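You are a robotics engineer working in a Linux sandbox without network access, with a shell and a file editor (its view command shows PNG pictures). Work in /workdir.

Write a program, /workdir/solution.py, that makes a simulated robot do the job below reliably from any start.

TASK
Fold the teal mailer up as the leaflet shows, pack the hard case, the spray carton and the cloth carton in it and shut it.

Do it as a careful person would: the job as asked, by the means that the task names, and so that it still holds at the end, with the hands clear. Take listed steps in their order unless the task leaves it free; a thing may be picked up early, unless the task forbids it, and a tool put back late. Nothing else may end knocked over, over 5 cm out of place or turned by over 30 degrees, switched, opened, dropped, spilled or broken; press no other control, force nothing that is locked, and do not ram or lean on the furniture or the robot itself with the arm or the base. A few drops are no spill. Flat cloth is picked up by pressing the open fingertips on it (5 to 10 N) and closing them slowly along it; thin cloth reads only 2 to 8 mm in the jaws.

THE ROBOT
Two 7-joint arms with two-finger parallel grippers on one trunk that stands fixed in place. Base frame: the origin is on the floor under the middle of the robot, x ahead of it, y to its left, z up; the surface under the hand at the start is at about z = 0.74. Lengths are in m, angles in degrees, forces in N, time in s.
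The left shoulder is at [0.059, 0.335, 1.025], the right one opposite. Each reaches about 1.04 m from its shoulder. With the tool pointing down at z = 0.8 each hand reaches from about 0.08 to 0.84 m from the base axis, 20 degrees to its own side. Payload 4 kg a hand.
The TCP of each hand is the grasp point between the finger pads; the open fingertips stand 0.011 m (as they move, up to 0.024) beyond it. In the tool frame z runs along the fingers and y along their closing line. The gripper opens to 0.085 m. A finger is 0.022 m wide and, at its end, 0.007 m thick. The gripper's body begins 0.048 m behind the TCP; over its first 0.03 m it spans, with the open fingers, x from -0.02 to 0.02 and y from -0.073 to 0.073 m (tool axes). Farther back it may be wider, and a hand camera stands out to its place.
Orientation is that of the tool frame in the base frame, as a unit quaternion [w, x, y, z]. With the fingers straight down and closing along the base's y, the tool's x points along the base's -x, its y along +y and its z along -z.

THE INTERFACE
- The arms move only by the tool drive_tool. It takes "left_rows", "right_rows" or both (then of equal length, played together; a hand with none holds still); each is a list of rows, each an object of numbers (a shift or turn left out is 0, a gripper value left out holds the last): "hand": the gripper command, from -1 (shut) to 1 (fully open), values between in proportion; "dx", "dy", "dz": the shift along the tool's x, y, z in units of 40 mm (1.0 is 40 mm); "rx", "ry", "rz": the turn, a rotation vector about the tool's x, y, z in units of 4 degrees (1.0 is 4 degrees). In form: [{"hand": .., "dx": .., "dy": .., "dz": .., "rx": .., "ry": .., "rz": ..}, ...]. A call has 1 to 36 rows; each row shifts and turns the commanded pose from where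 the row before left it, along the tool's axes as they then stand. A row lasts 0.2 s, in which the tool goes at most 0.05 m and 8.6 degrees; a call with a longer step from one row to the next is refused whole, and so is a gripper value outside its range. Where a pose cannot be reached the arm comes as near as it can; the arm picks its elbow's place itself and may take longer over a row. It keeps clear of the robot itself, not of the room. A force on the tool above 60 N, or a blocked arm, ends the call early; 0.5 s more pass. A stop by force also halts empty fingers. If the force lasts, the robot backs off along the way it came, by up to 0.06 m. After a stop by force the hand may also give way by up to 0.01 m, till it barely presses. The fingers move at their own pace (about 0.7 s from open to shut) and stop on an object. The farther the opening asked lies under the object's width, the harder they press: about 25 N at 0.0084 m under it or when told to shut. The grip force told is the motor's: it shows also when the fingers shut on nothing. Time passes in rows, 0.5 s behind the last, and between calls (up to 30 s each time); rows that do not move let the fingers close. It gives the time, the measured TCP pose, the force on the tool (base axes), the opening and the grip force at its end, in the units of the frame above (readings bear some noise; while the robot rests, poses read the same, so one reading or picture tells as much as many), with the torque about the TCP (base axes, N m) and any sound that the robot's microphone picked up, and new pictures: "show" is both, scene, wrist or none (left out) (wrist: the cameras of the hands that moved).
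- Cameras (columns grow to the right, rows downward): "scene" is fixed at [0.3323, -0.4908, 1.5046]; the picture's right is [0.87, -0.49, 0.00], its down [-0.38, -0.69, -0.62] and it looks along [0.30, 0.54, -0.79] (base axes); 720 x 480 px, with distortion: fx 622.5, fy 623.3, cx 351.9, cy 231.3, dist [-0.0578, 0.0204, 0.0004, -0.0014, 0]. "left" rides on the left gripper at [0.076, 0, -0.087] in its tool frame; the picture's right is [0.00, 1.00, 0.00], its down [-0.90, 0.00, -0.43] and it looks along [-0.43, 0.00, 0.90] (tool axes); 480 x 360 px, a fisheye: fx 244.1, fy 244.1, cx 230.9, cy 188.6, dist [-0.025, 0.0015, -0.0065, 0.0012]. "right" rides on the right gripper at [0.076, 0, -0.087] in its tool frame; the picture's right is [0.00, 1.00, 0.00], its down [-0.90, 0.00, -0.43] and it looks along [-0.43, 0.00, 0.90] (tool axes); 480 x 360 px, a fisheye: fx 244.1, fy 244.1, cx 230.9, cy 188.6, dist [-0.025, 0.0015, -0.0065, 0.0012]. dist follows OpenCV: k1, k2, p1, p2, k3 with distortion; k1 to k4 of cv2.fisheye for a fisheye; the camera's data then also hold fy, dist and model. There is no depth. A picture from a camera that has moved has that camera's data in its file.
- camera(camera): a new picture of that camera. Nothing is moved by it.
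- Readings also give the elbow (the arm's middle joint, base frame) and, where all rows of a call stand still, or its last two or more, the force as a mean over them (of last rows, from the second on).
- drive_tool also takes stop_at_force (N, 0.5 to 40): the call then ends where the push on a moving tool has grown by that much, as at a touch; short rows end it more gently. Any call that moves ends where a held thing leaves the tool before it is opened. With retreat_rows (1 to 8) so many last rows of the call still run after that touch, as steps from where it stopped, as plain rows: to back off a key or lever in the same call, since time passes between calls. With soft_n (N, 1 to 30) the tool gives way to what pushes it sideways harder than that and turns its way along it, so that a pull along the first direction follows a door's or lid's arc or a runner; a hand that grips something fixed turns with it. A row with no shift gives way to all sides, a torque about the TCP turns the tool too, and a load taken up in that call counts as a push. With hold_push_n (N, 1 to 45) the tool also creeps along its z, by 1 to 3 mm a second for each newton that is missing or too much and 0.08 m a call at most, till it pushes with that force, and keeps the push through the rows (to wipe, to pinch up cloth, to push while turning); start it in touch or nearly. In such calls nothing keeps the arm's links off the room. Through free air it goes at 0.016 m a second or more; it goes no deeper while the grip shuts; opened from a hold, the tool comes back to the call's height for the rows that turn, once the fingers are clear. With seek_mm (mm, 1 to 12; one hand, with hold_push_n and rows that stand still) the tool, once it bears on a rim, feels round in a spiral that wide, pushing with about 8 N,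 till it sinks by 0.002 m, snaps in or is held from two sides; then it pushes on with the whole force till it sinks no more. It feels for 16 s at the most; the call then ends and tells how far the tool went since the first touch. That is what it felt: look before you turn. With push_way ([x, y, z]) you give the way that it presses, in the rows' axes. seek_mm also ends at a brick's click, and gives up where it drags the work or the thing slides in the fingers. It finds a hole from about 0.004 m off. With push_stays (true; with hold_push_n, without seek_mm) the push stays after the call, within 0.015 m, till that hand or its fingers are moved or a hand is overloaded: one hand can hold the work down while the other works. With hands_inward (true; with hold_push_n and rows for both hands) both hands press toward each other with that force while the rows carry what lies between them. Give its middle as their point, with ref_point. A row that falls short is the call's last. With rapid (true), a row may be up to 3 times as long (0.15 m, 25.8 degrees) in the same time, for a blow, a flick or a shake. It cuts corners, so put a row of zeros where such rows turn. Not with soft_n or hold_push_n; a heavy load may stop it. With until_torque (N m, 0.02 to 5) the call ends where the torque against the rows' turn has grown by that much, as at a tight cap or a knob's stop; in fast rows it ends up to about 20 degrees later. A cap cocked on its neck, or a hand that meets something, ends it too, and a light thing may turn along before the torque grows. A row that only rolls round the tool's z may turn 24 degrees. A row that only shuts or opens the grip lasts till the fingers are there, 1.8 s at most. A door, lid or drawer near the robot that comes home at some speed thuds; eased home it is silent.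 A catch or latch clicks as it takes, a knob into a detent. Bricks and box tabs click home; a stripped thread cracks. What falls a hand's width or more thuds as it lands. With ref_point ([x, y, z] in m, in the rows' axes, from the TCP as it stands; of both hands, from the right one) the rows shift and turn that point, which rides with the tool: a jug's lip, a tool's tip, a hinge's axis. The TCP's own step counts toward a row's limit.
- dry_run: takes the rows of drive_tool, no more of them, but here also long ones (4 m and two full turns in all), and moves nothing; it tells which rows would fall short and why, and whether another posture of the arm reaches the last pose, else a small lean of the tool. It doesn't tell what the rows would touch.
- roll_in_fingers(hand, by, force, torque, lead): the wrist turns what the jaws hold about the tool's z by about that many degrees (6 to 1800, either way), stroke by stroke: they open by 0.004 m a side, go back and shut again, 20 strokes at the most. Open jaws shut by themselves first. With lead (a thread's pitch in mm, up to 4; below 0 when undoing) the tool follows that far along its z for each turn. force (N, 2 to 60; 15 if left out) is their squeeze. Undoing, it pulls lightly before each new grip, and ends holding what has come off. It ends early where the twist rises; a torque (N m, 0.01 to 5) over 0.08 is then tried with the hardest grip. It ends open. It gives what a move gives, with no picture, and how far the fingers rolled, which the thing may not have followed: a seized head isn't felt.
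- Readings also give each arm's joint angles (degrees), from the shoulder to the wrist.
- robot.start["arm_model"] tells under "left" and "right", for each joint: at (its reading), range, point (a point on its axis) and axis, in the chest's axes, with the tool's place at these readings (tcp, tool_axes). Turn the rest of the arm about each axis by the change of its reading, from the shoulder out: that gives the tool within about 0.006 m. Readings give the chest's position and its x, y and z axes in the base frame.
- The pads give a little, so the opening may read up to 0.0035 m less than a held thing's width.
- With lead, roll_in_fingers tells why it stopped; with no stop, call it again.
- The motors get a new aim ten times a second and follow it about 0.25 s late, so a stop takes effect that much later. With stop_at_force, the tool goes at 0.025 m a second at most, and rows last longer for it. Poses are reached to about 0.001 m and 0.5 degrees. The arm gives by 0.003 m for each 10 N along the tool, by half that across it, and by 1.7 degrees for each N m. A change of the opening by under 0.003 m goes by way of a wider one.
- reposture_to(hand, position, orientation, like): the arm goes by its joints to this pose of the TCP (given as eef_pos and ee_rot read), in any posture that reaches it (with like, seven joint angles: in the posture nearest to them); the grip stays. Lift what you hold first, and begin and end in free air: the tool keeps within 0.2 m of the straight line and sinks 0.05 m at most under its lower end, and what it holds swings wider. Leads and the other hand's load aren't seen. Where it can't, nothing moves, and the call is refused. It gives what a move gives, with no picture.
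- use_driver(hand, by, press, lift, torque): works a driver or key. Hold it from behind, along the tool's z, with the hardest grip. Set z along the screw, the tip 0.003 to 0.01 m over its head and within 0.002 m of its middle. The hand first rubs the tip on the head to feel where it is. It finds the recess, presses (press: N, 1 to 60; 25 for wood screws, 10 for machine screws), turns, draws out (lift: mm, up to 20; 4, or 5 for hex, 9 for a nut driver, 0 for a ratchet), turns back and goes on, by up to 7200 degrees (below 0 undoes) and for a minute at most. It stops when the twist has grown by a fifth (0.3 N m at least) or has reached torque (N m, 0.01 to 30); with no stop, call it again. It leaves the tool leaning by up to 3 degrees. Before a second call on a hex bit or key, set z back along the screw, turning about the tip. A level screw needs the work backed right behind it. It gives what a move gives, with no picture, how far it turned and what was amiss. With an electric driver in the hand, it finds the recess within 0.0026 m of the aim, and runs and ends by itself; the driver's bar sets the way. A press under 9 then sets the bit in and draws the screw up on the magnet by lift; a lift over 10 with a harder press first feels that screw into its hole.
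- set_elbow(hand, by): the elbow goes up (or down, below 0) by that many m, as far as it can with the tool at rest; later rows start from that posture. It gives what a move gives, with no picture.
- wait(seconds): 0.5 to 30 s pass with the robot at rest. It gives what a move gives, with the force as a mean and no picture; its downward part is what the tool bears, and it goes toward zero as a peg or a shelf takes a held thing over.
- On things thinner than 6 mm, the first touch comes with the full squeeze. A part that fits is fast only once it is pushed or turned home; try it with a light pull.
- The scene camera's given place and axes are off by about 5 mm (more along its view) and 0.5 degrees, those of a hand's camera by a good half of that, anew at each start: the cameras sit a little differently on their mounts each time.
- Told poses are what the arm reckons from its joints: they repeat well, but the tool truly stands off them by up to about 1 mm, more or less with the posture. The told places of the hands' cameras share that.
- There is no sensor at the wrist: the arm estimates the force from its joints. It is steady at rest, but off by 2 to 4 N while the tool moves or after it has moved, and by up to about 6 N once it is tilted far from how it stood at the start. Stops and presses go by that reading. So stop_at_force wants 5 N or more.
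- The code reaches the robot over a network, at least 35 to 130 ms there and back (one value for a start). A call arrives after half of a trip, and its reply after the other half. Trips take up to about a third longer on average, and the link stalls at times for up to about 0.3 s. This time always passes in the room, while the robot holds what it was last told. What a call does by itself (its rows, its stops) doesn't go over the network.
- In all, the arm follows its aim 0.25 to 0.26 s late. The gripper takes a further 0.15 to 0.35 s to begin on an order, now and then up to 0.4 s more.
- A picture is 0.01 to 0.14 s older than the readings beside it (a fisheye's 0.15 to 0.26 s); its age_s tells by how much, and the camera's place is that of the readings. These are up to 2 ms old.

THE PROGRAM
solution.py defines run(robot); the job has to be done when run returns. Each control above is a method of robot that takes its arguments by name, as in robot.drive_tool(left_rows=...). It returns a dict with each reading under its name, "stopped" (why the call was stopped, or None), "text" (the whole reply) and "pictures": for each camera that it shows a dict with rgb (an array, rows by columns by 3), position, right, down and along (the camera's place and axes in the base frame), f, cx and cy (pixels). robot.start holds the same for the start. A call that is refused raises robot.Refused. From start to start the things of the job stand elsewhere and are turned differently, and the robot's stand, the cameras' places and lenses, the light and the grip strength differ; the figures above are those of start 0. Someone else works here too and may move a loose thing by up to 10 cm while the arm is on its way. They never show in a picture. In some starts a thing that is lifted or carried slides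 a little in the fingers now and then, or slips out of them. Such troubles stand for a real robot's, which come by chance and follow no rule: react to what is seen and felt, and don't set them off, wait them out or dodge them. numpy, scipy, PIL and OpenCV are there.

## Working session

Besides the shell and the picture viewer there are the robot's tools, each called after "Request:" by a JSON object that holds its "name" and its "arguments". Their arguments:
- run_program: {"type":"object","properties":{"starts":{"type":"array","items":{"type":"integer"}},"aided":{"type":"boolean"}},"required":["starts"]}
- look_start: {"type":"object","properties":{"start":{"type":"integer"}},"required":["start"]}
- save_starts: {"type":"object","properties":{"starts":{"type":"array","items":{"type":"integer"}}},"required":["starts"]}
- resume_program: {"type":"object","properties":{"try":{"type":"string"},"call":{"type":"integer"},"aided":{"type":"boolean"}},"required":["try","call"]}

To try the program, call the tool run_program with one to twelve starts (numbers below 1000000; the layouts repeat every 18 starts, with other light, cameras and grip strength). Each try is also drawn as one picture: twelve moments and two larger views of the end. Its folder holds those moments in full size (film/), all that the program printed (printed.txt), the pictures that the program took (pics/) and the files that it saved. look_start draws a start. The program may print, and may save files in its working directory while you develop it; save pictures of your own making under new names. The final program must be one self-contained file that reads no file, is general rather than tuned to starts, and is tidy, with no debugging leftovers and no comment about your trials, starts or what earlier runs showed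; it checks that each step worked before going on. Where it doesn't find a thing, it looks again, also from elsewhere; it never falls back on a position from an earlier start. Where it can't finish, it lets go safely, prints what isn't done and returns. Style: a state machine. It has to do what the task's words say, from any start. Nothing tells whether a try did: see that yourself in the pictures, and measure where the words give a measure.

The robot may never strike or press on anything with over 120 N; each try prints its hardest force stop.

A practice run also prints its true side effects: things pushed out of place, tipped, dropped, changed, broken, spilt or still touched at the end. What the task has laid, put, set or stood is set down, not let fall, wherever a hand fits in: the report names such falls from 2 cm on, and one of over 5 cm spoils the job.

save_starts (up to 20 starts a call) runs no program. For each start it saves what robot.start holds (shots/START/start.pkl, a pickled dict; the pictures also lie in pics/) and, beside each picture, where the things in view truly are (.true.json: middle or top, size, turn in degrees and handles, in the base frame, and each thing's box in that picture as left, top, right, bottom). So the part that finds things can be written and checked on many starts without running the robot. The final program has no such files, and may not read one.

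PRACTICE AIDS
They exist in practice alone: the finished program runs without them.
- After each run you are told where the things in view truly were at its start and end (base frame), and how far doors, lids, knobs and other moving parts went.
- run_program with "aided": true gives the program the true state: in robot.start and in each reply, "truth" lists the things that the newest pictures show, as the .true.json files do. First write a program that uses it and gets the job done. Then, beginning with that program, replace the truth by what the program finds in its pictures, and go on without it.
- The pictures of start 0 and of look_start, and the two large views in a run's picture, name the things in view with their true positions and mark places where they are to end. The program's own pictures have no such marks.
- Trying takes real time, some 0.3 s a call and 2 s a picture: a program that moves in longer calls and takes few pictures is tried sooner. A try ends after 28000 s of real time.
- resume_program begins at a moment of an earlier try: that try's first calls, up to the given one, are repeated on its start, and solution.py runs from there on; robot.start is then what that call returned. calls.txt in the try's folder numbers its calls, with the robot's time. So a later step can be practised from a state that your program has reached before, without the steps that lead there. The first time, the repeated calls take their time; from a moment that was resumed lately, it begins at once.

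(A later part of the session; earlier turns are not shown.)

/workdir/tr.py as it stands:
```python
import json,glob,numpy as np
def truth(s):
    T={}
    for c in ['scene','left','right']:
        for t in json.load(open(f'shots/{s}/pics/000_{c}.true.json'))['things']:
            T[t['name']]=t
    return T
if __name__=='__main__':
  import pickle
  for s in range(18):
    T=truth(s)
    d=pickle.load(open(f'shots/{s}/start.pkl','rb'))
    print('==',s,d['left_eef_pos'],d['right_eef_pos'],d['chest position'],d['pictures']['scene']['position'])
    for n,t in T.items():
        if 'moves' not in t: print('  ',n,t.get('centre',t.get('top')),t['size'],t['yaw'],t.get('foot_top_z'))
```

View /workdir/pics/leaf.png

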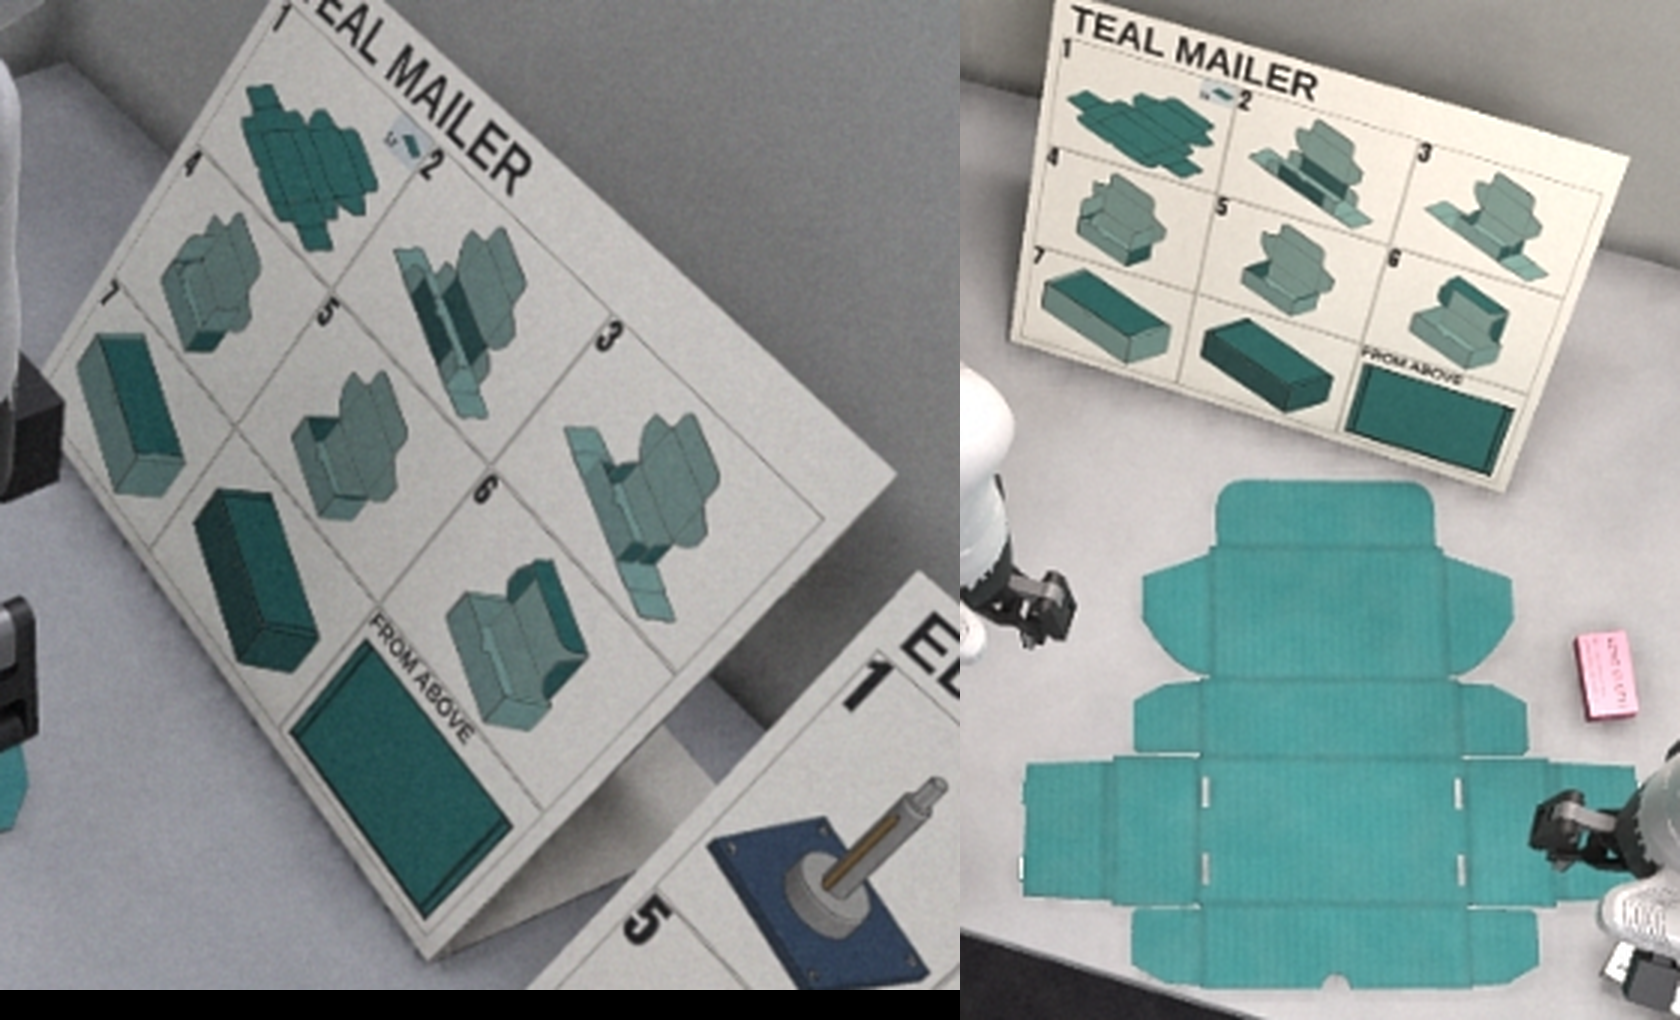

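```bash
cd /workdir; cat >> tr.py <<'E'
def mframe(T):
    m=T['teal mailer']; c=np.array(m['centre']); a=np.radians(m['yaw'])
    u=np.array([np.cos(a),np.sin(a),0]); v=np.array([-u[1],u[0],0])
    sc=0
    for n,t in T.items():
        if 'moves' in t:
            d=np.array(t['pivot'])-c
            if 'right' in n: sc+=d@u
            if 'left' in n: sc-=d@u
    if sc<0: u,v=-u,-v
    return c,np.array([u,v,[0,0,1]])
E
python3 - <<'E'
from tr import *
import pickle
for s in range(18):
    T=truth(s)
    d=pickle.load(open(f'shots/{s}/start.pkl','rb'))
    m=T['teal mailer']; c,R=mframe(T); v=R[1]
    print(s,'ch',d['chest position'][2],'M',m['centre'],m['size'],'liddir %.0f'%np.degrees(np.arctan2(v[1],v[0])),*[ (n[:4],T[n]['centre'][:2],T[n]['yaw']) for n in ['hard case','spray carton','cloth carton'] if n in T])
print(set(tuple(truth(s)[n]['size']) for s in range(18) for n in ['hard case','spray carton','cloth carton','teal mailer inside'] if n in truth(s)))
print(set(n for s in range(18) for n in truth(s) if not n.startswith('teal')))
from collections import defaultdict
G=defaultdict(list)
for s in range(18):
    T=truth(s)
    c,R=mframe(T)
    for n,t in T.items():
        if n.startswith('teal'):
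            for k in ['centre','pivot','top']:
                if k in t: G[n,k].append(R@(np.array(t[k])-c))
            if 'handles' in t:
                for i,h in enumerate(t['handles']): G[n,'h%d'%i].append(R@(np.array(h)-c))
            if 'axis' in t: G[n,'axis'].append(R@np.array(t['axis'])/1000); G[n,'rng'].append(np.array(t['shut_open']+[t['now']])/1000)
last=None
for (n,k),v in sorted(G.items()):
    if n!=last: print();print(n[12:].ljust(18),len(v),end=' ');last=n
    print(k,np.round(np.mean(v,0)*1000,1).tolist(),end=' ')
E
```

```text
0 ch 1.0249 M [0.573, 0.109, 0.741] [0.206, 0.113, 0.003] liddir 162 ('hard', [0.595, 0.381], -149.0) ('spra', [0.339, -0.098], 63.0) ('clot', [0.479, -0.204], -47.0)
1 ch 1.0251 M [0.423, 0.081, 0.741] [0.206, 0.113, 0.003] liddir 0 ('hard', [0.364, 0.371], 36.0) ('spra', [0.346, -0.208], -154.0) ('clot', [0.519, -0.213], -80.0)
2 ch 1.0249 M [0.383, 0.068, 0.741] [0.206, 0.113, 0.003] liddir 4 ('hard', [0.609, 0.383], -149.0) ('spra', [0.363, -0.259], 55.0) ('clot', [0.557, -0.214], 37.0)
3 ch 1.0248 M [0.494, 0.117, 0.741] [0.206, 0.113, 0.003] liddir 39 ('hard', [0.627, 0.423], 153.0) ('spra', [0.616, -0.168], -138.0) ('clot', [0.487, -0.201], 77.0)
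4 ch 1.0248 M [0.486, 0.003, 0.741] [0.206, 0.113, 0.003] liddir 143 ('hard', [0.612, 0.363], -33.0) ('spra', [0.53, -0.212], -151.0) ('clot', [0.372, -0.318], 177.0)
5 ch 1.0248 M [0.579, 0.064, 0.741] [0.206, 0.113, 0.003] liddir -19 ('hard', [0.646, 0.354], 2.0) ('spra', [0.446, -0.168], -41.0) ('clot', [0.551, -0.232], -42.0)
6 ch 1.0249 M [0.55, -0.012, 0.741] [0.206, 0.113, 0.003] liddir 16 ('hard', [0.498, 0.383], 43.0) ('spra', [0.504, -0.275], 76.0) ('clot', [0.727, -0.183], -158.0)
7 ch 1.0248 M [0.474, 0.089, 0.741] [0.206, 0.113, 0.003] liddir -22 ('hard', [0.426, 0.402], 154.0) ('spra', [0.365, -0.214], -115.0) ('clot', [0.684, -0.164], 111.0)
8 ch 1.0248 M [0.54, 0.03, 0.741] [0.206, 0.113, 0.003] liddir 175 ('hard', [0.524, 0.355], -43.0) ('spra', [0.367, -0.225], -17.0) ('clot', [0.38, -0.148], 149.0)
9 ch 1.0248 M [0.539, 0.206, 0.741] [0.206, 0.113, 0.003] liddir -69 ('hard', [0.518, 0.518], 21.0) ('spra', [0.483, -0.116], -82.0) ('clot', [0.494, -0.235], 20.0)
10 ch 1.025 M [0.321, 0.066, 0.741] [0.206, 0.113, 0.003] liddir 0 ('hard', [0.456, 0.385], -30.0) ('spra', [0.386, -0.3], 152.0) ('clot', [0.566, -0.203], 58.0)
11 ch 1.0247 M [0.516, 0.104, 0.741] [0.206, 0.113, 0.003] liddir 27 ('hard', [0.606, 0.43], 59.0) ('spra', [0.443, -0.209], 22.0) ('clot', [0.707, -0.139], 101.0)
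12 ch 1.0248 M [0.548, 0.023, 0.741] [0.206, 0.113, 0.003] liddir 4 ('hard', [0.517, 0.395], -48.0) ('spra', [0.699, -0.193], 76.0) ('clot', [0.463, -0.277], -161.0)
13 ch 1.0249 M [0.484, 0.073, 0.741] [0.206, 0.113, 0.003] liddir 29 ('hard', [0.417, 0.335], 170.0) ('spra', [0.382, -0.279], 108.0) ('clot', [0.366, -0.146], -139.0)
14 ch 1.0249 M [0.525, 0.166, 0.741] [0.206, 0.113, 0.003] liddir 12 ('hard', [0.482, 0.447], 176.0) ('spra', [0.42, -0.156], -73.0) ('clot', [0.614, -0.135], -151.0)
15 ch 1.0247 M [0.518, 0.019, 0.741] [0.206, 0.113, 0.003] liddir -2 ('hard', [0.465, 0.401], -91.0) ('spra', [0.447, -0.331], -74.0) ('clot', [0.811, -0.143], 75.0)
16 ch 1.0247 M [0.515, 0.161, 0.741] [0.206, 0.113, 0.003] liddir -127 ('hard', [0.468, 0.368], 6.0) ('spra', [0.383, -0.205], -109.0) ('clot', [0.503, -0.199], -42.0)
17 ch 1.0247 M [0.615, 0.119, 0.741] [0.206, 0.113, 0.003] liddir 162 ('hard', [0.48, 0.388], 149.0) ('spra', [0.44, -0.133], 76.0) ('clot', [0.475, -0.269], 27.0)
{(0.066, 0.038, 0.018), (0.155, 0.052, 0.034), (0.162, 0.086), (0.085, 0.028, 0.022)}
{'spray carton', 'clamp flange', 'polishing wheel', 'hand nut', 'new wheel', 'hard case', 'worn wheel', 'roughing wheel', 'cloth carton'}

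                   18 centre [0.0, 0.0, 0.0] 
back wall          7 axis [1.0, -0.0, 0.0] centre [-0.1, 88.2, 0.0] pivot [0.0, 56.4, 0.0] rng [90.0, 0.0, 0.0] 
front wall         9 axis [-1.0, 0.0, 0.0] centre [0.0, -87.7, 0.0] pivot [0.2, -56.6, 0.0] rng [90.0, 0.0, 0.0] 
inside             18 top [-0.1, 4.1, 2.0] 
left back ear      14 axis [-0.0, 1.0, 0.0] centre [-125.1, 86.5, 0.0] h0 [-144.4, 82.8, 0.0] pivot [-100.0, 88.9, 0.0] rng [90.0, 0.0, 0.0] 
left front ear     8 axis [0.0, 1.0, 0.0] centre [-125.2, -86.6, 0.0] h0 [-144.2, -82.5, 0.0] pivot [-100.1, -88.9, 0.0] rng [90.0, 0.0, 0.0] 
left inner wall    12 axis [-0.0, 1.0, 0.0] centre [-204.0, -0.1, 0.0] h0 [-227.4, -0.1, 0.0] pivot [-173.2, -0.2, 0.0] rng [90.0, 0.0, 0.0] 
left lid wing      7 axis [-0.0, 1.0, 0.0] centre [-115.7, 174.7, 0.0] h0 [-138.6, 185.9, 0.0] pivot [-92.5, 172.9, 0.0] rng [90.0, 0.0, 0.0] 
left outer wall    12 axis [-0.0, 1.0, 0.0] centre [-135.1, -0.2, 0.0] pivot [-103.1, -0.1, 0.0] rng [90.0, 0.0, 0.0] 
left wall top      12 axis [-0.0, 1.0, 0.0] centre [-169.6, -0.4, 0.0] pivot [-166.2, -0.2, 0.0] rng [90.0, 0.0, 0.0] 
lid                8 axis [1.0, -0.0, 0.0] centre [0.1, 174.5, 0.0] pivot [-0.1, 119.5, 0.0] rng [90.0, 0.0, 0.0] 
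right back ear     15 axis [0.0, -1.0, 0.0] centre [125.0, 86.7, 0.0] h0 [144.5, 82.8, 0.0] pivot [99.9, 89.0, 0.0] rng [90.0, 0.0, 0.0] 
right front ear    10 axis [-0.0, -1.0, 0.0] centre [124.8, -86.5, 0.0] h0 [144.5, -82.6, 0.0] pivot [100.0, -88.7, 0.0] rng [90.0, 0.0, 0.0] 
right inner wall   12 axis [-0.0, -1.0, 0.0] centre [204.2, 0.3, 0.0] h0 [227.4, 0.2, 0.0] pivot [173.2, 0.2, 0.0] rng [90.0, 0.0, 0.0] 
right lid wing     7 axis [0.0, -1.0, 0.0] centre [115.3, 174.9, 0.0] h0 [137.8, 186.0, 0.0] pivot [91.9, 172.6, 0.0] rng [90.0, 0.0, 0.0] 
right outer wall   11 axis [-0.0, -1.0, 0.0] centre [134.9, 0.1, 0.0] pivot [103.3, -0.0, 0.0] rng [90.0, 0.0, 0.0] 
right wall top     14 axis [-0.0, -1.0, 0.0] centre [169.8, 0.1, 0.0] pivot [166.3, 0.1, 0.0] rng [90.0, 0.0, 0.0] 
tuck flap          6 axis [1.0, 0.0, 0.0] centre [-0.2, 257.3, 0.0] h0 [-0.2, 277.2, 0.0] pivot [-0.1, 229.1, 0.0] rng [90.0, 0.0, 0.0] 
```

```bash
cd /workdir; python3 --version; python3 -m pip list 2>/dev/null | head -40; which gcc g++; python3 - <<'E'
from tr import *
import pickle
for s in range(18):
    T=truth(s); d=pickle.load(open(f'shots/{s}/start.pkl','rb'))
    p=d['pictures']
    print(s,d['left_eef_pos'],d['right_eef_pos'],[ (n[:4],T[n]['centre'],T[n]['size'][0]) for n in T if n in('worn wheel','hand nut')], p['left']['f'],p['left']['model'],p['left']['rgb'].shape[:2],np.round(p['left']['position']-d['left_eef_pos'],3),p['left']['along'].round(2),p['scene']['position'].round(2))
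E
```

```text
Python 3.13.15
0 [0.4926, 0.2297, 1.0132] [0.5293, -0.1218, 0.9846] [] 244.1 fisheye (360, 480) [-0.076 -0.001  0.087] [ 0.43  0.   -0.9 ] [ 0.33 -0.49  1.5 ]
1 [0.4699, 0.2727, 1.0193] [0.5388, -0.2274, 0.9833] [('worn', [0.528, -0.345, 0.754], 0.099), ('hand', [0.473, -0.49, 0.878], 0.044)] 244.1 fisheye (360, 480) [-0.077 -0.     0.087] [ 0.43 -0.   -0.9 ] [0.26 0.02 1.77]
2 [0.5468, 0.3276, 1.0104] [0.5202, -0.2527, 0.99] [('hand', [0.523, -0.49, 0.878], 0.044), ('worn', [0.578, -0.345, 0.754], 0.099)] 244.1 fisheye (360, 480) [-0.076  0.     0.087] [ 0.43  0.   -0.9 ] [ 0.08 -0.78  2.23]
3 [0.4683, 0.2762, 1.0826] [0.5255, -0.1408, 0.975] [('worn', [0.628, -0.295, 0.754], 0.099), ('hand', [0.573, -0.44, 0.878], 0.044)] 244.1 fisheye (360, 480) [-0.077  0.     0.086] [ 0.43  0.   -0.9 ] [ 0.22 -0.87  1.6 ]
4 [0.518, 0.1654, 0.975] [0.4168, -0.1941, 1.0779] [] 244.1 fisheye (360, 480) [-0.077 -0.     0.087] [ 0.43  0.   -0.9 ] [ 0.21 -0.7   1.44]
5 [0.4912, 0.2329, 1.0514] [0.4374, -0.1419, 1.0745] [] 244.1 fisheye (360, 480) [-0.077  0.001  0.086] [ 0.43  0.   -0.9 ] [ 0.21 -0.88  1.61]
6 [0.5681, 0.2648, 0.9727] [0.5113, -0.1857, 1.0243] [] 244.1 fisheye (360, 480) [-0.076  0.     0.087] [ 0.43 -0.   -0.9 ] [0.23 0.04 2.13]
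7 [0.4789, 0.2565, 1.0584] [0.5151, -0.1734, 1.0276] [('worn', [0.578, -0.345, 0.754], 0.099), ('hand', [0.523, -0.49, 0.878], 0.044)] 244.1 fisheye (360, 480) [-0.076 -0.001  0.087] [ 0.43  0.   -0.9 ] [ 0.37 -0.66  1.36]
8 [0.4348, 0.1515, 1.0798] [0.4382, -0.1393, 1.0665] [] 244.1 fisheye (360, 480) [-0.076 -0.     0.087] [ 0.43  0.   -0.9 ] [ 0.13 -0.56  1.35]
9 [0.5024, 0.428, 1.0817] [0.4454, -0.1151, 1.0492] [('hand', [0.573, -0.39, 0.878], 0.044), ('worn', [0.628, -0.245, 0.754], 0.099)] 244.1 fisheye (360, 480) [-0.075  0.     0.087] [ 0.43  0.   -0.9 ] [ 0.01 -1.16  1.84]
10 [0.5068, 0.1969, 1.0105] [0.5072, -0.195, 1.0248] [('worn', [0.528, -0.345, 0.754], 0.099), ('hand', [0.473, -0.49, 0.878], 0.044)] 244.1 fisheye (360, 480) [-0.076  0.     0.087] [ 0.43 -0.   -0.9 ] [ 0.11 -0.37  1.61]
11 [0.5208, 0.3491, 0.9719] [0.5104, -0.1868, 0.9757] [('worn', [0.628, -0.295, 0.754], 0.099), ('hand', [0.573, -0.44, 0.878], 0.044)] 244.1 fisheye (360, 480) [-0.077  0.     0.087] [ 0.43 -0.   -0.9 ] [ 0.07 -0.36  1.43]
12 [0.511, 0.1867, 1.0266] [0.5159, -0.1714, 1.0361] [] 244.1 fisheye (360, 480) [-0.077 -0.001  0.087] [ 0.43 -0.   -0.9 ] [ 0.22 -0.82  1.78]
13 [0.4643, 0.2837, 1.0615] [0.5243, -0.1411, 0.9839] [('worn', [0.578, -0.345, 0.754], 0.099)] 244.1 fisheye (360, 480) [-0.076 -0.     0.086] [ 0.43  0.   -0.9 ] [0.21 0.   1.76]
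14 [0.5288, 0.3374, 0.9807] [0.4416, -0.1272, 1.0773] [] 244.1 fisheye (360, 480) [-0.076  0.     0.087] [ 0.43  0.   -0.9 ] [ 0.35 -0.02  1.77]
15 [0.4396, 0.1349, 1.0428] [0.5219, -0.2548, 0.9823] [('hand', [0.623, -0.49, 0.878], 0.044), ('worn', [0.678, -0.345, 0.754], 0.099)] 244.1 fisheye (360, 480) [-0.076 -0.001  0.087] [ 0.43  0.   -0.9 ] [-0.34 -1.62  2.02]
16 [0.4847, 0.2474, 1.0452] [0.4514, -0.0857, 1.0445] [] 244.1 fisheye (360, 480) [-0.077 -0.     0.087] [ 0.43 -0.   -0.9 ] [ 0.37 -0.57  1.47]
17 [0.4553, 0.2972, 1.0637] [0.4303, -0.1619, 1.0569] [('hand', [0.573, -0.44, 0.878], 0.044)] 244.1 fisheye (360, 480) [-0.077  0.     0.086] [ 0.43  0.   -0.9 ] [ 0.03 -1.22  1.84]which: no gcc in (/usr/local/sbin:/usr/local/bin:/usr/sbin:/usr/bin:/sbin:/bin)
which: no g++ in (/usr/local/sbin:/usr/local/bin:/usr/sbin:/usr/bin:/sbin:/bin)
```

```bash
mkdir -p /workdir/dev; cd /workdir; cat > dev/base0.py <<'E'
import numpy as np, cv2, pickle
from scipy.spatial.transform import Rotation as Rot
UP=np.array([0,0,1.])
def unit(v):
    v=np.asarray(v,float); return v/np.linalg.norm(v)
def turn(axis,deg): return Rot.from_rotvec(unit(axis)*np.radians(deg)).as_matrix()
def axes(z,x):
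    z=unit(z); x=np.asarray(x,float); x=unit(x-z*(x@z)); return np.column_stack([x,np.cross(z,x),z])
class Rig:
    def __init__(s,robot):
        s.robot=robot; s.last=robot.start; s.pose={}; s.truth={}; s.sync(); s.note(robot.start); s.n=0
    def meas(s,h):
        q=s.last[h+'_ee_rot']; return np.array(s.last[h+'_eef_pos'],float),Rot.from_quat([*q[1:],q[0]]).as_matrix()
    def sync(s):
        for h in ('left','right'): s.pose[h]=s.meas(h)
    def note(s,r):
        for t in r.get('truth') or []:
            s.truth[t['name']]=t; t['t']=r.get('t')
    def rows(s,step,astep,**paths):
        rows={h:[] for h in paths}; cur={h:s.pose[h] for h in paths}
        for i in range(max(map(len,paths.values()))):
            seg={}
            for h,p in paths.items():
                w=p[min(i,len(p)-1)]
                P=cur[h][0] if w[0] is None else np.asarray(w[0],float); R=cur[h][1] if w[1] is None else w[1]
                seg[h]=(P,R,w[2] if len(w)>2 else None,Rot.from_matrix(cur[h][1].T@R).as_rotvec())
            n=max(1,*[int(np.ceil(max(np.linalg.norm(P-cur[h][0])/step,np.degrees(np.linalg.norm(rv))/astep)-1e-6)) for h,(P,R,g,rv) in seg.items()])
            for h,(P,R,g,rv) in seg.items():
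                for k in range(n):
                    Rk=cur[h][1]@Rot.from_rotvec(rv*k/n).as_matrix()
                    d=Rk.T@(P-cur[h][0])/n/0.04; r=np.degrees(rv)/n/4
                    row=dict(zip(('dx','dy','dz','rx','ry','rz'),map(float,[*d,*r])))
                    if g is not None: row['hand']=float(g)
                    rows[h].append(row)
                cur[h]=(P,R)
        return rows,cur
    def go(s,left=None,right=None,step=0.045,astep=8,**kw):
        paths={h:p for h,p in (('left',left),('right',right)) if p}
        rows,cur=s.rows(step,astep,**paths); N=len(next(iter(rows.values())))
        for a in range(0,N,36):
            k=dict(kw)
            if a+36<N: k.pop('show',None)
            s.last=s.robot.drive_tool(**{h+'_rows':r[a:a+36] for h,r in rows.items()},**k); s.note(s.last)
            if s.last['stopped']:
                print('STOP',s.last['stopped'])
                for h in paths: s.pose[h]=s.meas(h)
                return s.last
        s.pose.update(cur); return s.last
    def rep(s,tag,*hs):
        for h in hs:
            p,R=s.meas(h); print(tag,h,'t',s.last['t'],p.round(4),'err',((p-s.pose[h][0])*1000).round(1),'ang %.1f'%np.degrees(Rot.from_matrix(R.T@s.pose[h][1]).magnitude()),'F',s.last[h+'_ft_force'],'w',s.last[h+'_gripper_width'])
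    def pic(s,c):
        r=s.robot.camera(camera=c); s.note(r); return r['pictures'][c]
E
cat > dev/e1.py <<'E'
def run(robot):
    g=Rig(robot); print(type(robot.start.get('truth')),len(g.truth))
    D=axes([0,0,-1],[-1,0,0])
    L=turn([0,1,0],25.5)@D
    g.go(left=[([0.40,0.40,1.05],D,-1)],right=[([0.45,-0.35,1.05],D,-1)]); g.rep('a','left','right'); print(g.last['text'])
    for p in ([0.42,0.20,0.87],[0.42,-0.04,0.87],[0.60,0.02,0.87],[0.60,0.15,0.87],[0.5,0.08,1.02]):
        g.go(left=[(p,L,1)]); g.rep('v','left'); g.pic('left')
    g.go(left=[([0.62,0.1,1.0],turn([0,1,0],-40)@D,1)]); g.pic('left')
    # gripper views: right camera looks at left gripper
    Rr=axes([0,np.cos(0.45),np.sin(0.45)],[0,0,1]); Rr=axes([0,1,0],[0,0,1])
    g.go(left=[([0.48,0.12,0.92],D,-1)],right=[([0.48,-0.02,0.95],Rr,1)]); g.rep('b','left','right')
    Rr=axes([0,np.cos(0.35),np.sin(0.35)],[0,0,1])
    g.go(right=[([0.48,0.02,0.93],Rr,1)]); g.rep('b','left','right')
    for a in (0,90,-90):
      for gr in (-1,1):
        g.go(left=[(None,turn(UP,a)@D,gr),(None,None),(None,None),(None,None),(None,None)]); g.rep('c','left'); g.pic('right')
    g.go(right=[([0.45,-0.25,1.05],D,-1)])
    g.go(left=[([0.55,0.33,0.92],D,-1),([0.55,0.33,0.775],D,-1)])
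    g.go(left=[([0.55,0.33,0.755],D,-1)],step=0.002,stop_at_force=6); g.rep('touch','left'); print(g.last['text'])
    for i in range(3):
        g.go(left=[(None,None),(None,None)]); g.rep('still','left')
    for i in range(4):
        g.go(left=[(g.pose['left'][0]-UP*0.001,None),(None,None)]); g.rep('down','left')
    for i in range(8):
        g.go(left=[(g.pose['left'][0]+UP*0.001,None),(None,None)]); g.rep('up','left')
E
cat dev/base0.py dev/e1.py > solution.py
```

```text
(no output)
```

Request:
{"name": "run_program", "arguments": {"starts": [1], "aided": true}}

```text
start 1: the program ran to its end; ended at 67 s after 45 calls; force stops 0; side effects: none; picture: runs/002_start1/film.png
truly, at the start (base frame, m): teal mailer middle [0.423, 0.081, 0.741], turned -90.0 degrees; hard case middle [0.364, 0.371, 0.757], turned 36.0 degrees; teal mailer inside top [0.427, 0.081, 0.743], turned -90.0 degrees; spray carton middle [0.346, -0.208, 0.751], turned -154.0 degrees; cloth carton middle [0.519, -0.213, 0.749], turned -80.0 degrees; worn wheel middle [0.528, -0.345, 0.754], turned -50.0 degrees; teal mailer left inner wall middle [0.424, 0.285, 0.741], turned to 0.0 degrees (shut 90.0, open 0.0); teal mailer left wall top middle [0.424, 0.25, 0.741], turned to 0.0 degrees (shut 90.0, open 0.0); teal mailer left outer wall middle [0.424, 0.216, 0.741], turned to -0.0 degrees (shut 90.0, open 0.0); teal mailer right inner wall middle [0.423, -0.124, 0.741], turned to 0.0 degrees (shut 90.0, open 0.0); teal mailer left back ear middle [0.51, 0.205, 0.741], turned to 0.0 degrees (shut 90.0, open 0.0); hand nut middle [0.473, -0.49, 0.878], turned -90.0 degrees; clamp flange middle [0.473, -0.49, 0.859], turned -90.0 degrees; teal mailer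 right wall top middle [0.423, -0.089, 0.741], turned to 0.0 degrees (shut 90.0, open 0.0); teal mailer right back ear middle [0.51, -0.045, 0.741], turned to 0.0 degrees (shut 90.0, open 0.0); new wheel middle [0.473, -0.49, 0.84], turned -90.0 degrees
truly, at the end (base frame, m): teal mailer middle [0.423, 0.081, 0.741], turned -90.0 degrees; hard case middle [0.364, 0.371, 0.757], turned 36.0 degrees; teal mailer inside top [0.427, 0.081, 0.743], turned -90.0 degrees; spray carton middle [0.346, -0.208, 0.751], turned -154.0 degrees; cloth carton middle [0.519, -0.213, 0.749], turned -80.0 degrees; teal mailer back wall middle [0.512, 0.08, 0.741], turned to -0.0 degrees (shut 90.0, open 0.0); teal mailer left back ear middle [0.51, 0.205, 0.741], turned to 0.0 degrees (shut 90.0, open 0.0); teal mailer left outer wall middle [0.424, 0.216, 0.741], turned to -0.0 degrees (shut 90.0, open 0.0); teal mailer left wall top middle [0.424, 0.25, 0.741], turned to 0.0 degrees (shut 90.0, open 0.0); teal mailer front wall middle [0.336, 0.081, 0.741], turned to 0.0 degrees (shut 90.0, open 0.0); teal mailer left front ear middle [0.337, 0.206, 0.741], turned to -0.0 degrees (shut 90.0, open 0.0); teal mailer left lid wing middle [0.599, 0.195, 0.741], turned to 0.0 degrees (shut 90.0, open 0.0); teal mailer lid middle [0.598, 0.08, 0.741], turned to -0.0 degrees (shut 90.0, open 0.0); teal mailer left inner wall middle [0.424, 0.285, 0.741], turned to 0.0 degrees (shut 90.0, open 0.0); teal mailer right back ear middle [0.51, -0.045, 0.741], turned to 0.0 degrees (shut 90.0, open 0.0); teal mailer right outer wall middle [0.423, -0.054, 0.741], turned to -0.0 degrees (shut 90.0, open 0.0)
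truly, parts that move: teal mailer left inner wall turns from 90 (shut) to 0 (open) degrees: 0 at the start, 0 to 0 on the way, 0 at the end; teal mailer left wall top turns from 90 (shut) to 0 (open) degrees: 0 at the start, 0 to 0 on the way, 0 at the end; teal mailer left outer wall turns from 90 (shut) to 0 (open) degrees: -0 at the start, -0 to -0 on the way, -0 at the end; teal mailer right inner wall turns from 90 (shut) to 0 (open) degrees: 0 at the start, 0 to 0 on the way, 0 at the end; teal mailer left back ear turns from 90 (shut) to 0 (open) degrees: 0 at the start, 0 to 0 on the way, 0 at the end; teal mailer right wall top turns from 90 (shut) to 0 (open) degrees: 0 at the start, 0 to 0 on the way, 0 at the end; teal mailer right back ear turns from 90 (shut) to 0 (open) degrees: 0 at the start, 0 to 0 on the way, 0 at the end; teal mailer left front ear turns from 90 (shut) to 0 (open) degrees: -0 at the start, -0 to -0 on the way, -0 at the end
0. 0. 0.] ang 0.0 F [-0.2, -0.9, -0.6] w 0.0
t: 51.5
left_eef_pos: [0.4623, 0.1399, 0.9104]
left_ee_rot: [-0.005, 0.598, 0.802, -0.001]
left_ft_force: [-0.2, -0.9, -0.6]
left_ft_torque: [0.28, 0.05, -0.08]
left_gripper_width: 0.0
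left_finger_force: 26.4
left_joint angles: [-13.9, 75.8, -107.1, 96.6, 72.8, 105.0, 166.3]
left_elbow: [0.451, 0.4409, 1.1338]
right_eef_pos: [0.4496, -0.2498, 1.051]
right_ee_rot: [-0.003, 0.002, 1.0, -0.001]
right_ft_force: [-1.5, -0.3, 0.6]
right_ft_torque: [0.14, -0.1, -0.12]
right_gripper_width: 0.0
right_finger_force: 26.5
right_joint angles: [-31.1, 23.1, -61.5, 89.4, 20.4, 80.1, 147.6]
right_elbow: [0.1929, -0.4202, 1.4141]
left joints allow a turn about the tool's z of: [10.0, -360.0]
the left forearm leant on something, up to 57 N
chest position: [-0.0002, -0.0003, 1.0251]
chest axes: [[1.0, 0.0002, -0.0001], [-0.0002, 1.0, 0.0002], [0.0001, -0.0002, 1.0]]
hardest press of base, trunk or arm so far: 52 N
stops so far: 4
stopped in row 4 (left hand): the arm was blocked (forearm on something outside); the commanded pose is now the measured one
still left t 52.5 [0.4624 0.1399 0.9105] err [0.1 0.  0.1] ang 0.1 F [-0.3, -1.1, -0.5] w 0.0
still left t 53.5 [0.4624 0.1399 0.9105] err [0.1 0.  0.1] ang 0.0 F [-0.3, -1.1, -0.6] w 0.0
still left t 54.5 [0.4624 0.1399 0.9105] err [0.1 0.  0.1] ang 0.0 F [-0.4, -1.0, -0.5] w 0.0
down left t 55.6 [0.4618 0.1394 0.9097] err [-0.5 -0.5  0.3] ang 0.2 F [-0.3, -0.4, -0.4] w 0.0
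down left t 56.6 [0.4618 0.1393 0.9096] err [-0.5 -0.6  1.2] ang 0.2 F [-0.5, -0.2, -0.1] w 0.0
down left t 57.6 [0.4622 0.1393 0.9087] err [-0.1 -0.6  1.3] ang 0.2 F [-1.1, 0.5, -0.4] w 0.0
down left t 58.6 [0.4622 0.1392 0.908 ] err [-0.1 -0.7  1.6] ang 0.2 F [-0.8, 0.2, -0.4] w 0.0
up left t 59.6 [0.4624 0.1392 0.9083] err [ 0.1 -0.7  0.9] ang 0.2 F [-0.9, -0.2, -0.1] w 0.0
up left t 60.6 [0.4616 0.139  0.9089] err [-0.7 -0.9  0.5] ang 0.0 F [0.3, -0.3, 0.1] w 0.0
up left t 61.6 [0.4615 0.139  0.9093] err [-0.8 -0.9 -0.1] ang 0.0 F [0.1, -0.6, -0.6] w 0.0
up left t 62.6 [0.4612 0.1388 0.9106] err [-1.1 -1.1  0.2] ang 0.0 F [0.2, 0.1, -0.3] w 0.0
up left t 63.6 [0.4612 0.1389 0.9109] err [-1.1 -1.  -0.5] ang 0.0 F [0.3, 0.4, -0.4] w 0.0
up left t 64.6 [0.4614 0.1391 0.9119] err [-0.9 -0.8 -0.5] ang 0.0 F [0.5, 0.3, -0.7] w 0.0
up left t 65.6 [0.4615 0.1393 0.9134] err [-0.8 -0.6  0. ] ang 0.0 F [0.1, -0.3, -0.5] w 0.0
up left t 66.6 [0.4619 0.1393 0.9147] err [-0.4 -0.6  0.3] ang 0.0 F [1.0, -0.5, -1.2] w 0.0
```

```bash
cd /workdir; ls runs/002_start1 runs/002_start1/pics; head -60 runs/002_start1/printed.txt | cut -c1-250; head -5 runs/002_start1/calls.txt | cut -c1-200
```

```text
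runs/002_start1:
calls.txt
film
film.png
pics
printed.txt
solution.py

runs/002_start1/pics:
000_left.json
000_left.png
000_right.json
000_right.png
000_scene.json
000_scene.png
003_left.json
003_left.png
006_left.json
006_left.png
008_left.json
008_left.png
011_left.json
011_left.png
013_left.json
013_left.png
016_left.json
016_left.png
021_right.json
021_right.png
023_right.json
023_right.png
026_right.json
026_right.png
028_right.json
028_right.png
031_right.json
031_right.png
033_right.json
033_right.png
<class 'list'> 16
a left t 2.2 [0.3995 0.4    1.0499] err [-0.5  0.  -0.1] ang 0.3 F [2.1, -1.0, -1.1] w 0.0
a right t 2.2 [ 0.4503 -0.3497  1.0499] err [ 0.3  0.3 -0.1] ang 0.3 F [-2.1, -0.4, 0.1] w 0.0
t: 2.2
left_eef_pos: [0.3995, 0.4, 1.0499]
left_ee_rot: [-0.001, 0.002, 1.0, -0.002]
left_ft_force: [2.1, -1.0, -1.1]
left_ft_torque: [0.17, 0.16, -0.15]
left_gripper_width: 0.0
left_finger_force: 26.8
left_joint angles: [-65.7, 15.6, -67.4, 97.9, 14.5, 76.5, 175.8]
left_elbow: [0.0961, 0.432, 1.4319]
right_eef_pos: [0.4503, -0.3497, 1.0499]
right_ee_rot: [0.0, 0.0, 1.0, 0.003]
right_ft_force: [-2.1, -0.4, 0.1]
right_ft_torque: [0.15, -0.09, -0.04]
right_gripper_width: 0.0
right_finger_force: 24.9
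right_joint angles: [-47.2, 21.9, -62.1, 91.0, 19.4, 79.0, 163.1]
right_elbow: [0.157, -0.447, 1.4172]
left joints allow a turn about the tool's z of: [50.0, -360.0]
right joints allow a turn about the tool's z of: [360.0, -50.0]
chest position: [-0.0003, -0.0001, 1.0251]
chest axes: [[1.0, 0.0, 0.0], [0.0, 1.0, 0.0], [0.0, 0.0, 1.0]]
STOP stopped in row 2 (left hand): the arm was blocked (upper arm on something outside); the commanded pose is now the measured one
v left t 4.0 [0.4008 0.3818 1.0388] err [0. 0. 0.] ang 0.0 F [-0.3, -1.5, -0.5] w 0.0852
v left t 7.7 [ 0.4209 -0.0391  0.8704] err [0.9 0.9 0.4] ang 0.3 F [1.1, -1.2, -1.3] w 0.0852
v left t 11.1 [0.5757 0.0125 0.8702] err [-24.3  -7.5   0.2] ang 0.3 F [1.7, -0.4, -0.4] w 0.0852
v left t 13.4 [0.5758 0.1413 0.8695] err [-24.2  -8.7  -0.5] ang 0.2 F [2.0, 0.3, -1.7] w 0.0852
v left t 15.9 [0.4768 0.0733 1.0195] err [-23.2  -6.7  -0.5] ang 0.3 F [0.8, -2.2, -0.7] w 0.0852
b left t 23.2 [0.4561 0.1115 0.9193] err [-23.9  -8.5  -0.7] ang 0.3 F [-0.1, -1.4, -1.3] w 0.0
b right t 23.2 [ 0.4801 -0.0186  0.9508] err [0.1 1.4 0.8] ang 0.2 F [-2.9, 4.4, 0.2] w 0.0852
STOP stopped in row 3 (right hand): the arm was blocked; the commanded pose is now the measured one
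b left t 24.6 [0.4561 0.1116 0.9194] err [-23.9  -8.4  -0.6] ang 0.3 F [-0.6, -2.8, -1.7] w 0.0
b right t 24.6 [0.4798 0.0191 0.9325] err [0. 0. 0.] ang 0.0 F [-1.0, 4.6, 1.0] w 0.0852
c left t 26.3 [0.4562 0.1115 0.9193] err [-23.8  -8.5  -0.7] ang 0.3 F [-0.8, -2.4, -1.3] w 0.0
c left t 28.8 [0.4568 0.1111 0.9194] err [-23.2  -8.9  -0.6] ang 0.3 F [-0.3, -2.1, -1.3] w 0.0852
c left t 32.8 [0.4567 0.1113 0.9195] err [-23.3  -8.7  -0.5] ang 0.4 F [0.9, -0.3, -1.2] w 0.0
c left t 35.5 [0.4558 0.1112 0.9196] err [-24.2  -8.8  -0.4] ang 0.4 F [-0.1, -0.3, -1.9] w 0.0848
c left t 41.9 [0.4555 0.1114 0.9195] err [-24.5  -8.6  -0.5] ang 1.2 F [0.6, 1.0, 0.1] w 0.0
c left t 44.6 [0.4557 0.1112 0.9188] err [-24.3  -8.8  -1.2] ang 1.2 F [0.5, -0.1, 0.0] w 0.0852
STOP stopped in row 4 (left hand): the arm was blocked (forearm on something outside); the commanded pose is now the measured one
STOP stopped in row 4 (left hand): the arm was blocked (forearm on something outside); the commanded pose is now the measured one
touch left t 51.5 [0.4623 0.1399 0.9104] err [0. 0. 0.] ang 0.0 F [-0.2, -0.9, -0.6] w 0.0
t: 51.5
left_eef_pos: [0.4623, 0.1399, 0.9104]
left_ee_rot: [-0.005, 0.598, 0.802, -0.001]
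left_ft_force: [-0.2, -0.9, -0.6]
left_ft_torque: [0.28, 0.05, -0.08]
left_gripper_width: 0.0
left_finger_force: 26.4
left_joint angles: [-13.9, 75.8, -107.1, 96.6, 72.8, 105.0, 166.3]
left_elbow: [0.451, 0.4409, 1.1338]
right_eef_pos: [0.4496, -0.2498, 1.051]
right_ee_rot: [-0.003, 0.002, 1.0, -0.001]
right_ft_force: [-1.5, -0.3, 0.6]
right_ft_torque: [0.14, -0.1, -0.12]
right_gripper_width: 0.0
right_finger_force: 26.5
right_joint angles: [-31.1, 23.1, -61.5, 89.4, 20.4, 80.1, 147.6]
1 2.2 s drive_tool
2 4.0 s drive_tool
3 4.1 s camera
4 7.7 s drive_tool
5 7.8 s camera
```

View /workdir/runs/002_start1/film.png

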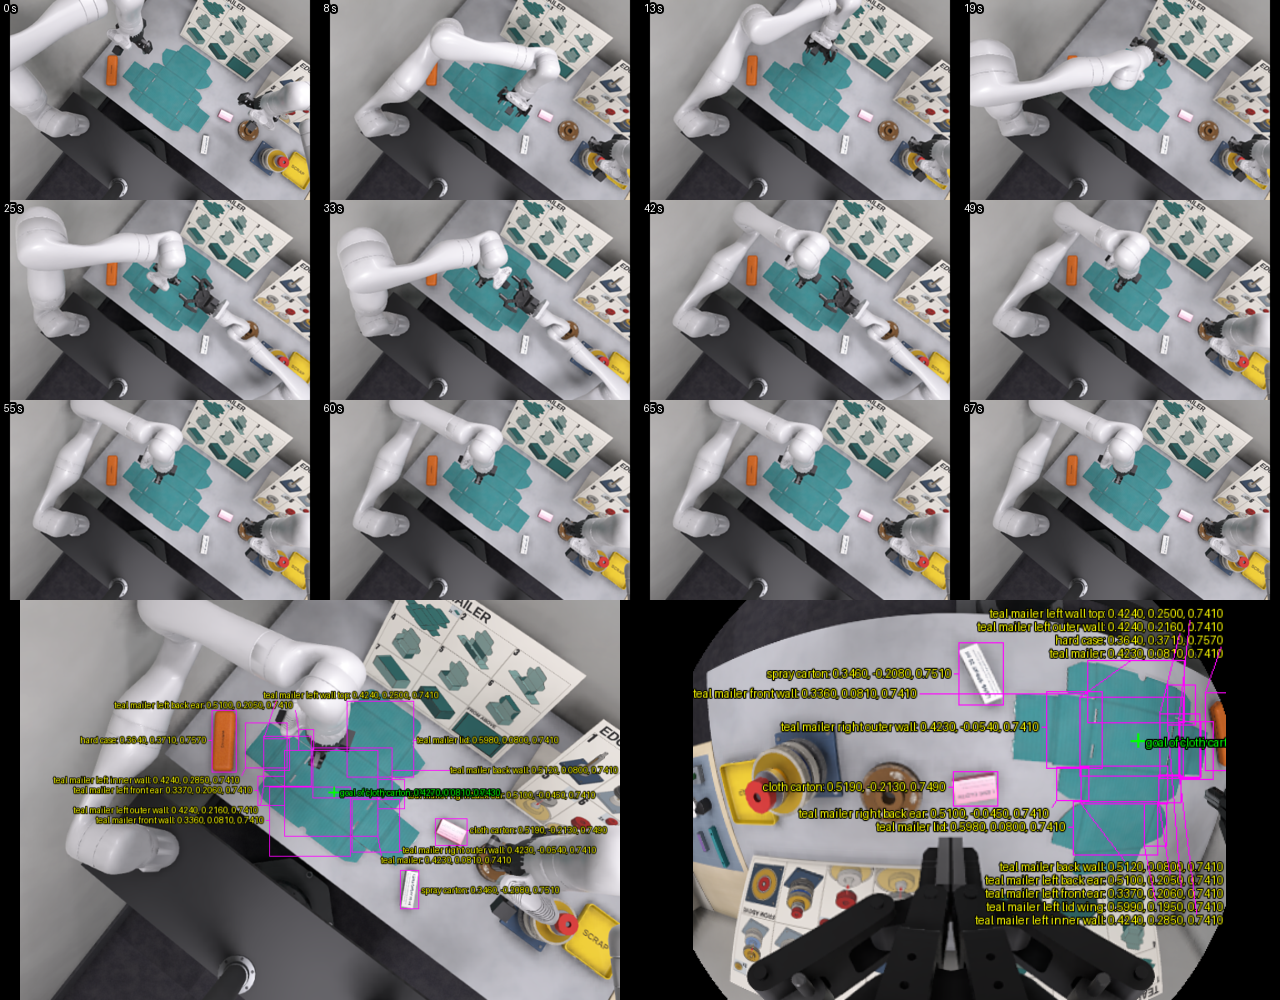

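```bash
cd /workdir; cat > dev/mont.py <<'E'
import sys
from PIL import Image, ImageDraw
out,cols,scale=sys.argv[1],int(sys.argv[2]),float(sys.argv[3]); fs=sys.argv[4:]
ims=[Image.open(f).convert('RGB') for f in fs]
w,h=int(ims[0].width*scale),int(ims[0].height*scale)
W=Image.new('RGB',(w*cols,h*((len(ims)+cols-1)//cols)))
for i,(im,f) in enumerate(zip(ims,fs)):
    im=im.resize((w,h),Image.LANCZOS); ImageDraw.Draw(im).text((3,3),f.split('/')[-1],fill=(255,255,0)); W.paste(im,(w*(i%cols),h*(i//cols)))
W.save(out)
E
python3 dev/mont.py pics/m.png 4 1 runs/002_start1/pics/0{06,08,11,13,16}_left.png runs/002_start1/pics/0{21,23,26,28,31,33}_right.png
```

```text
(no output)
```

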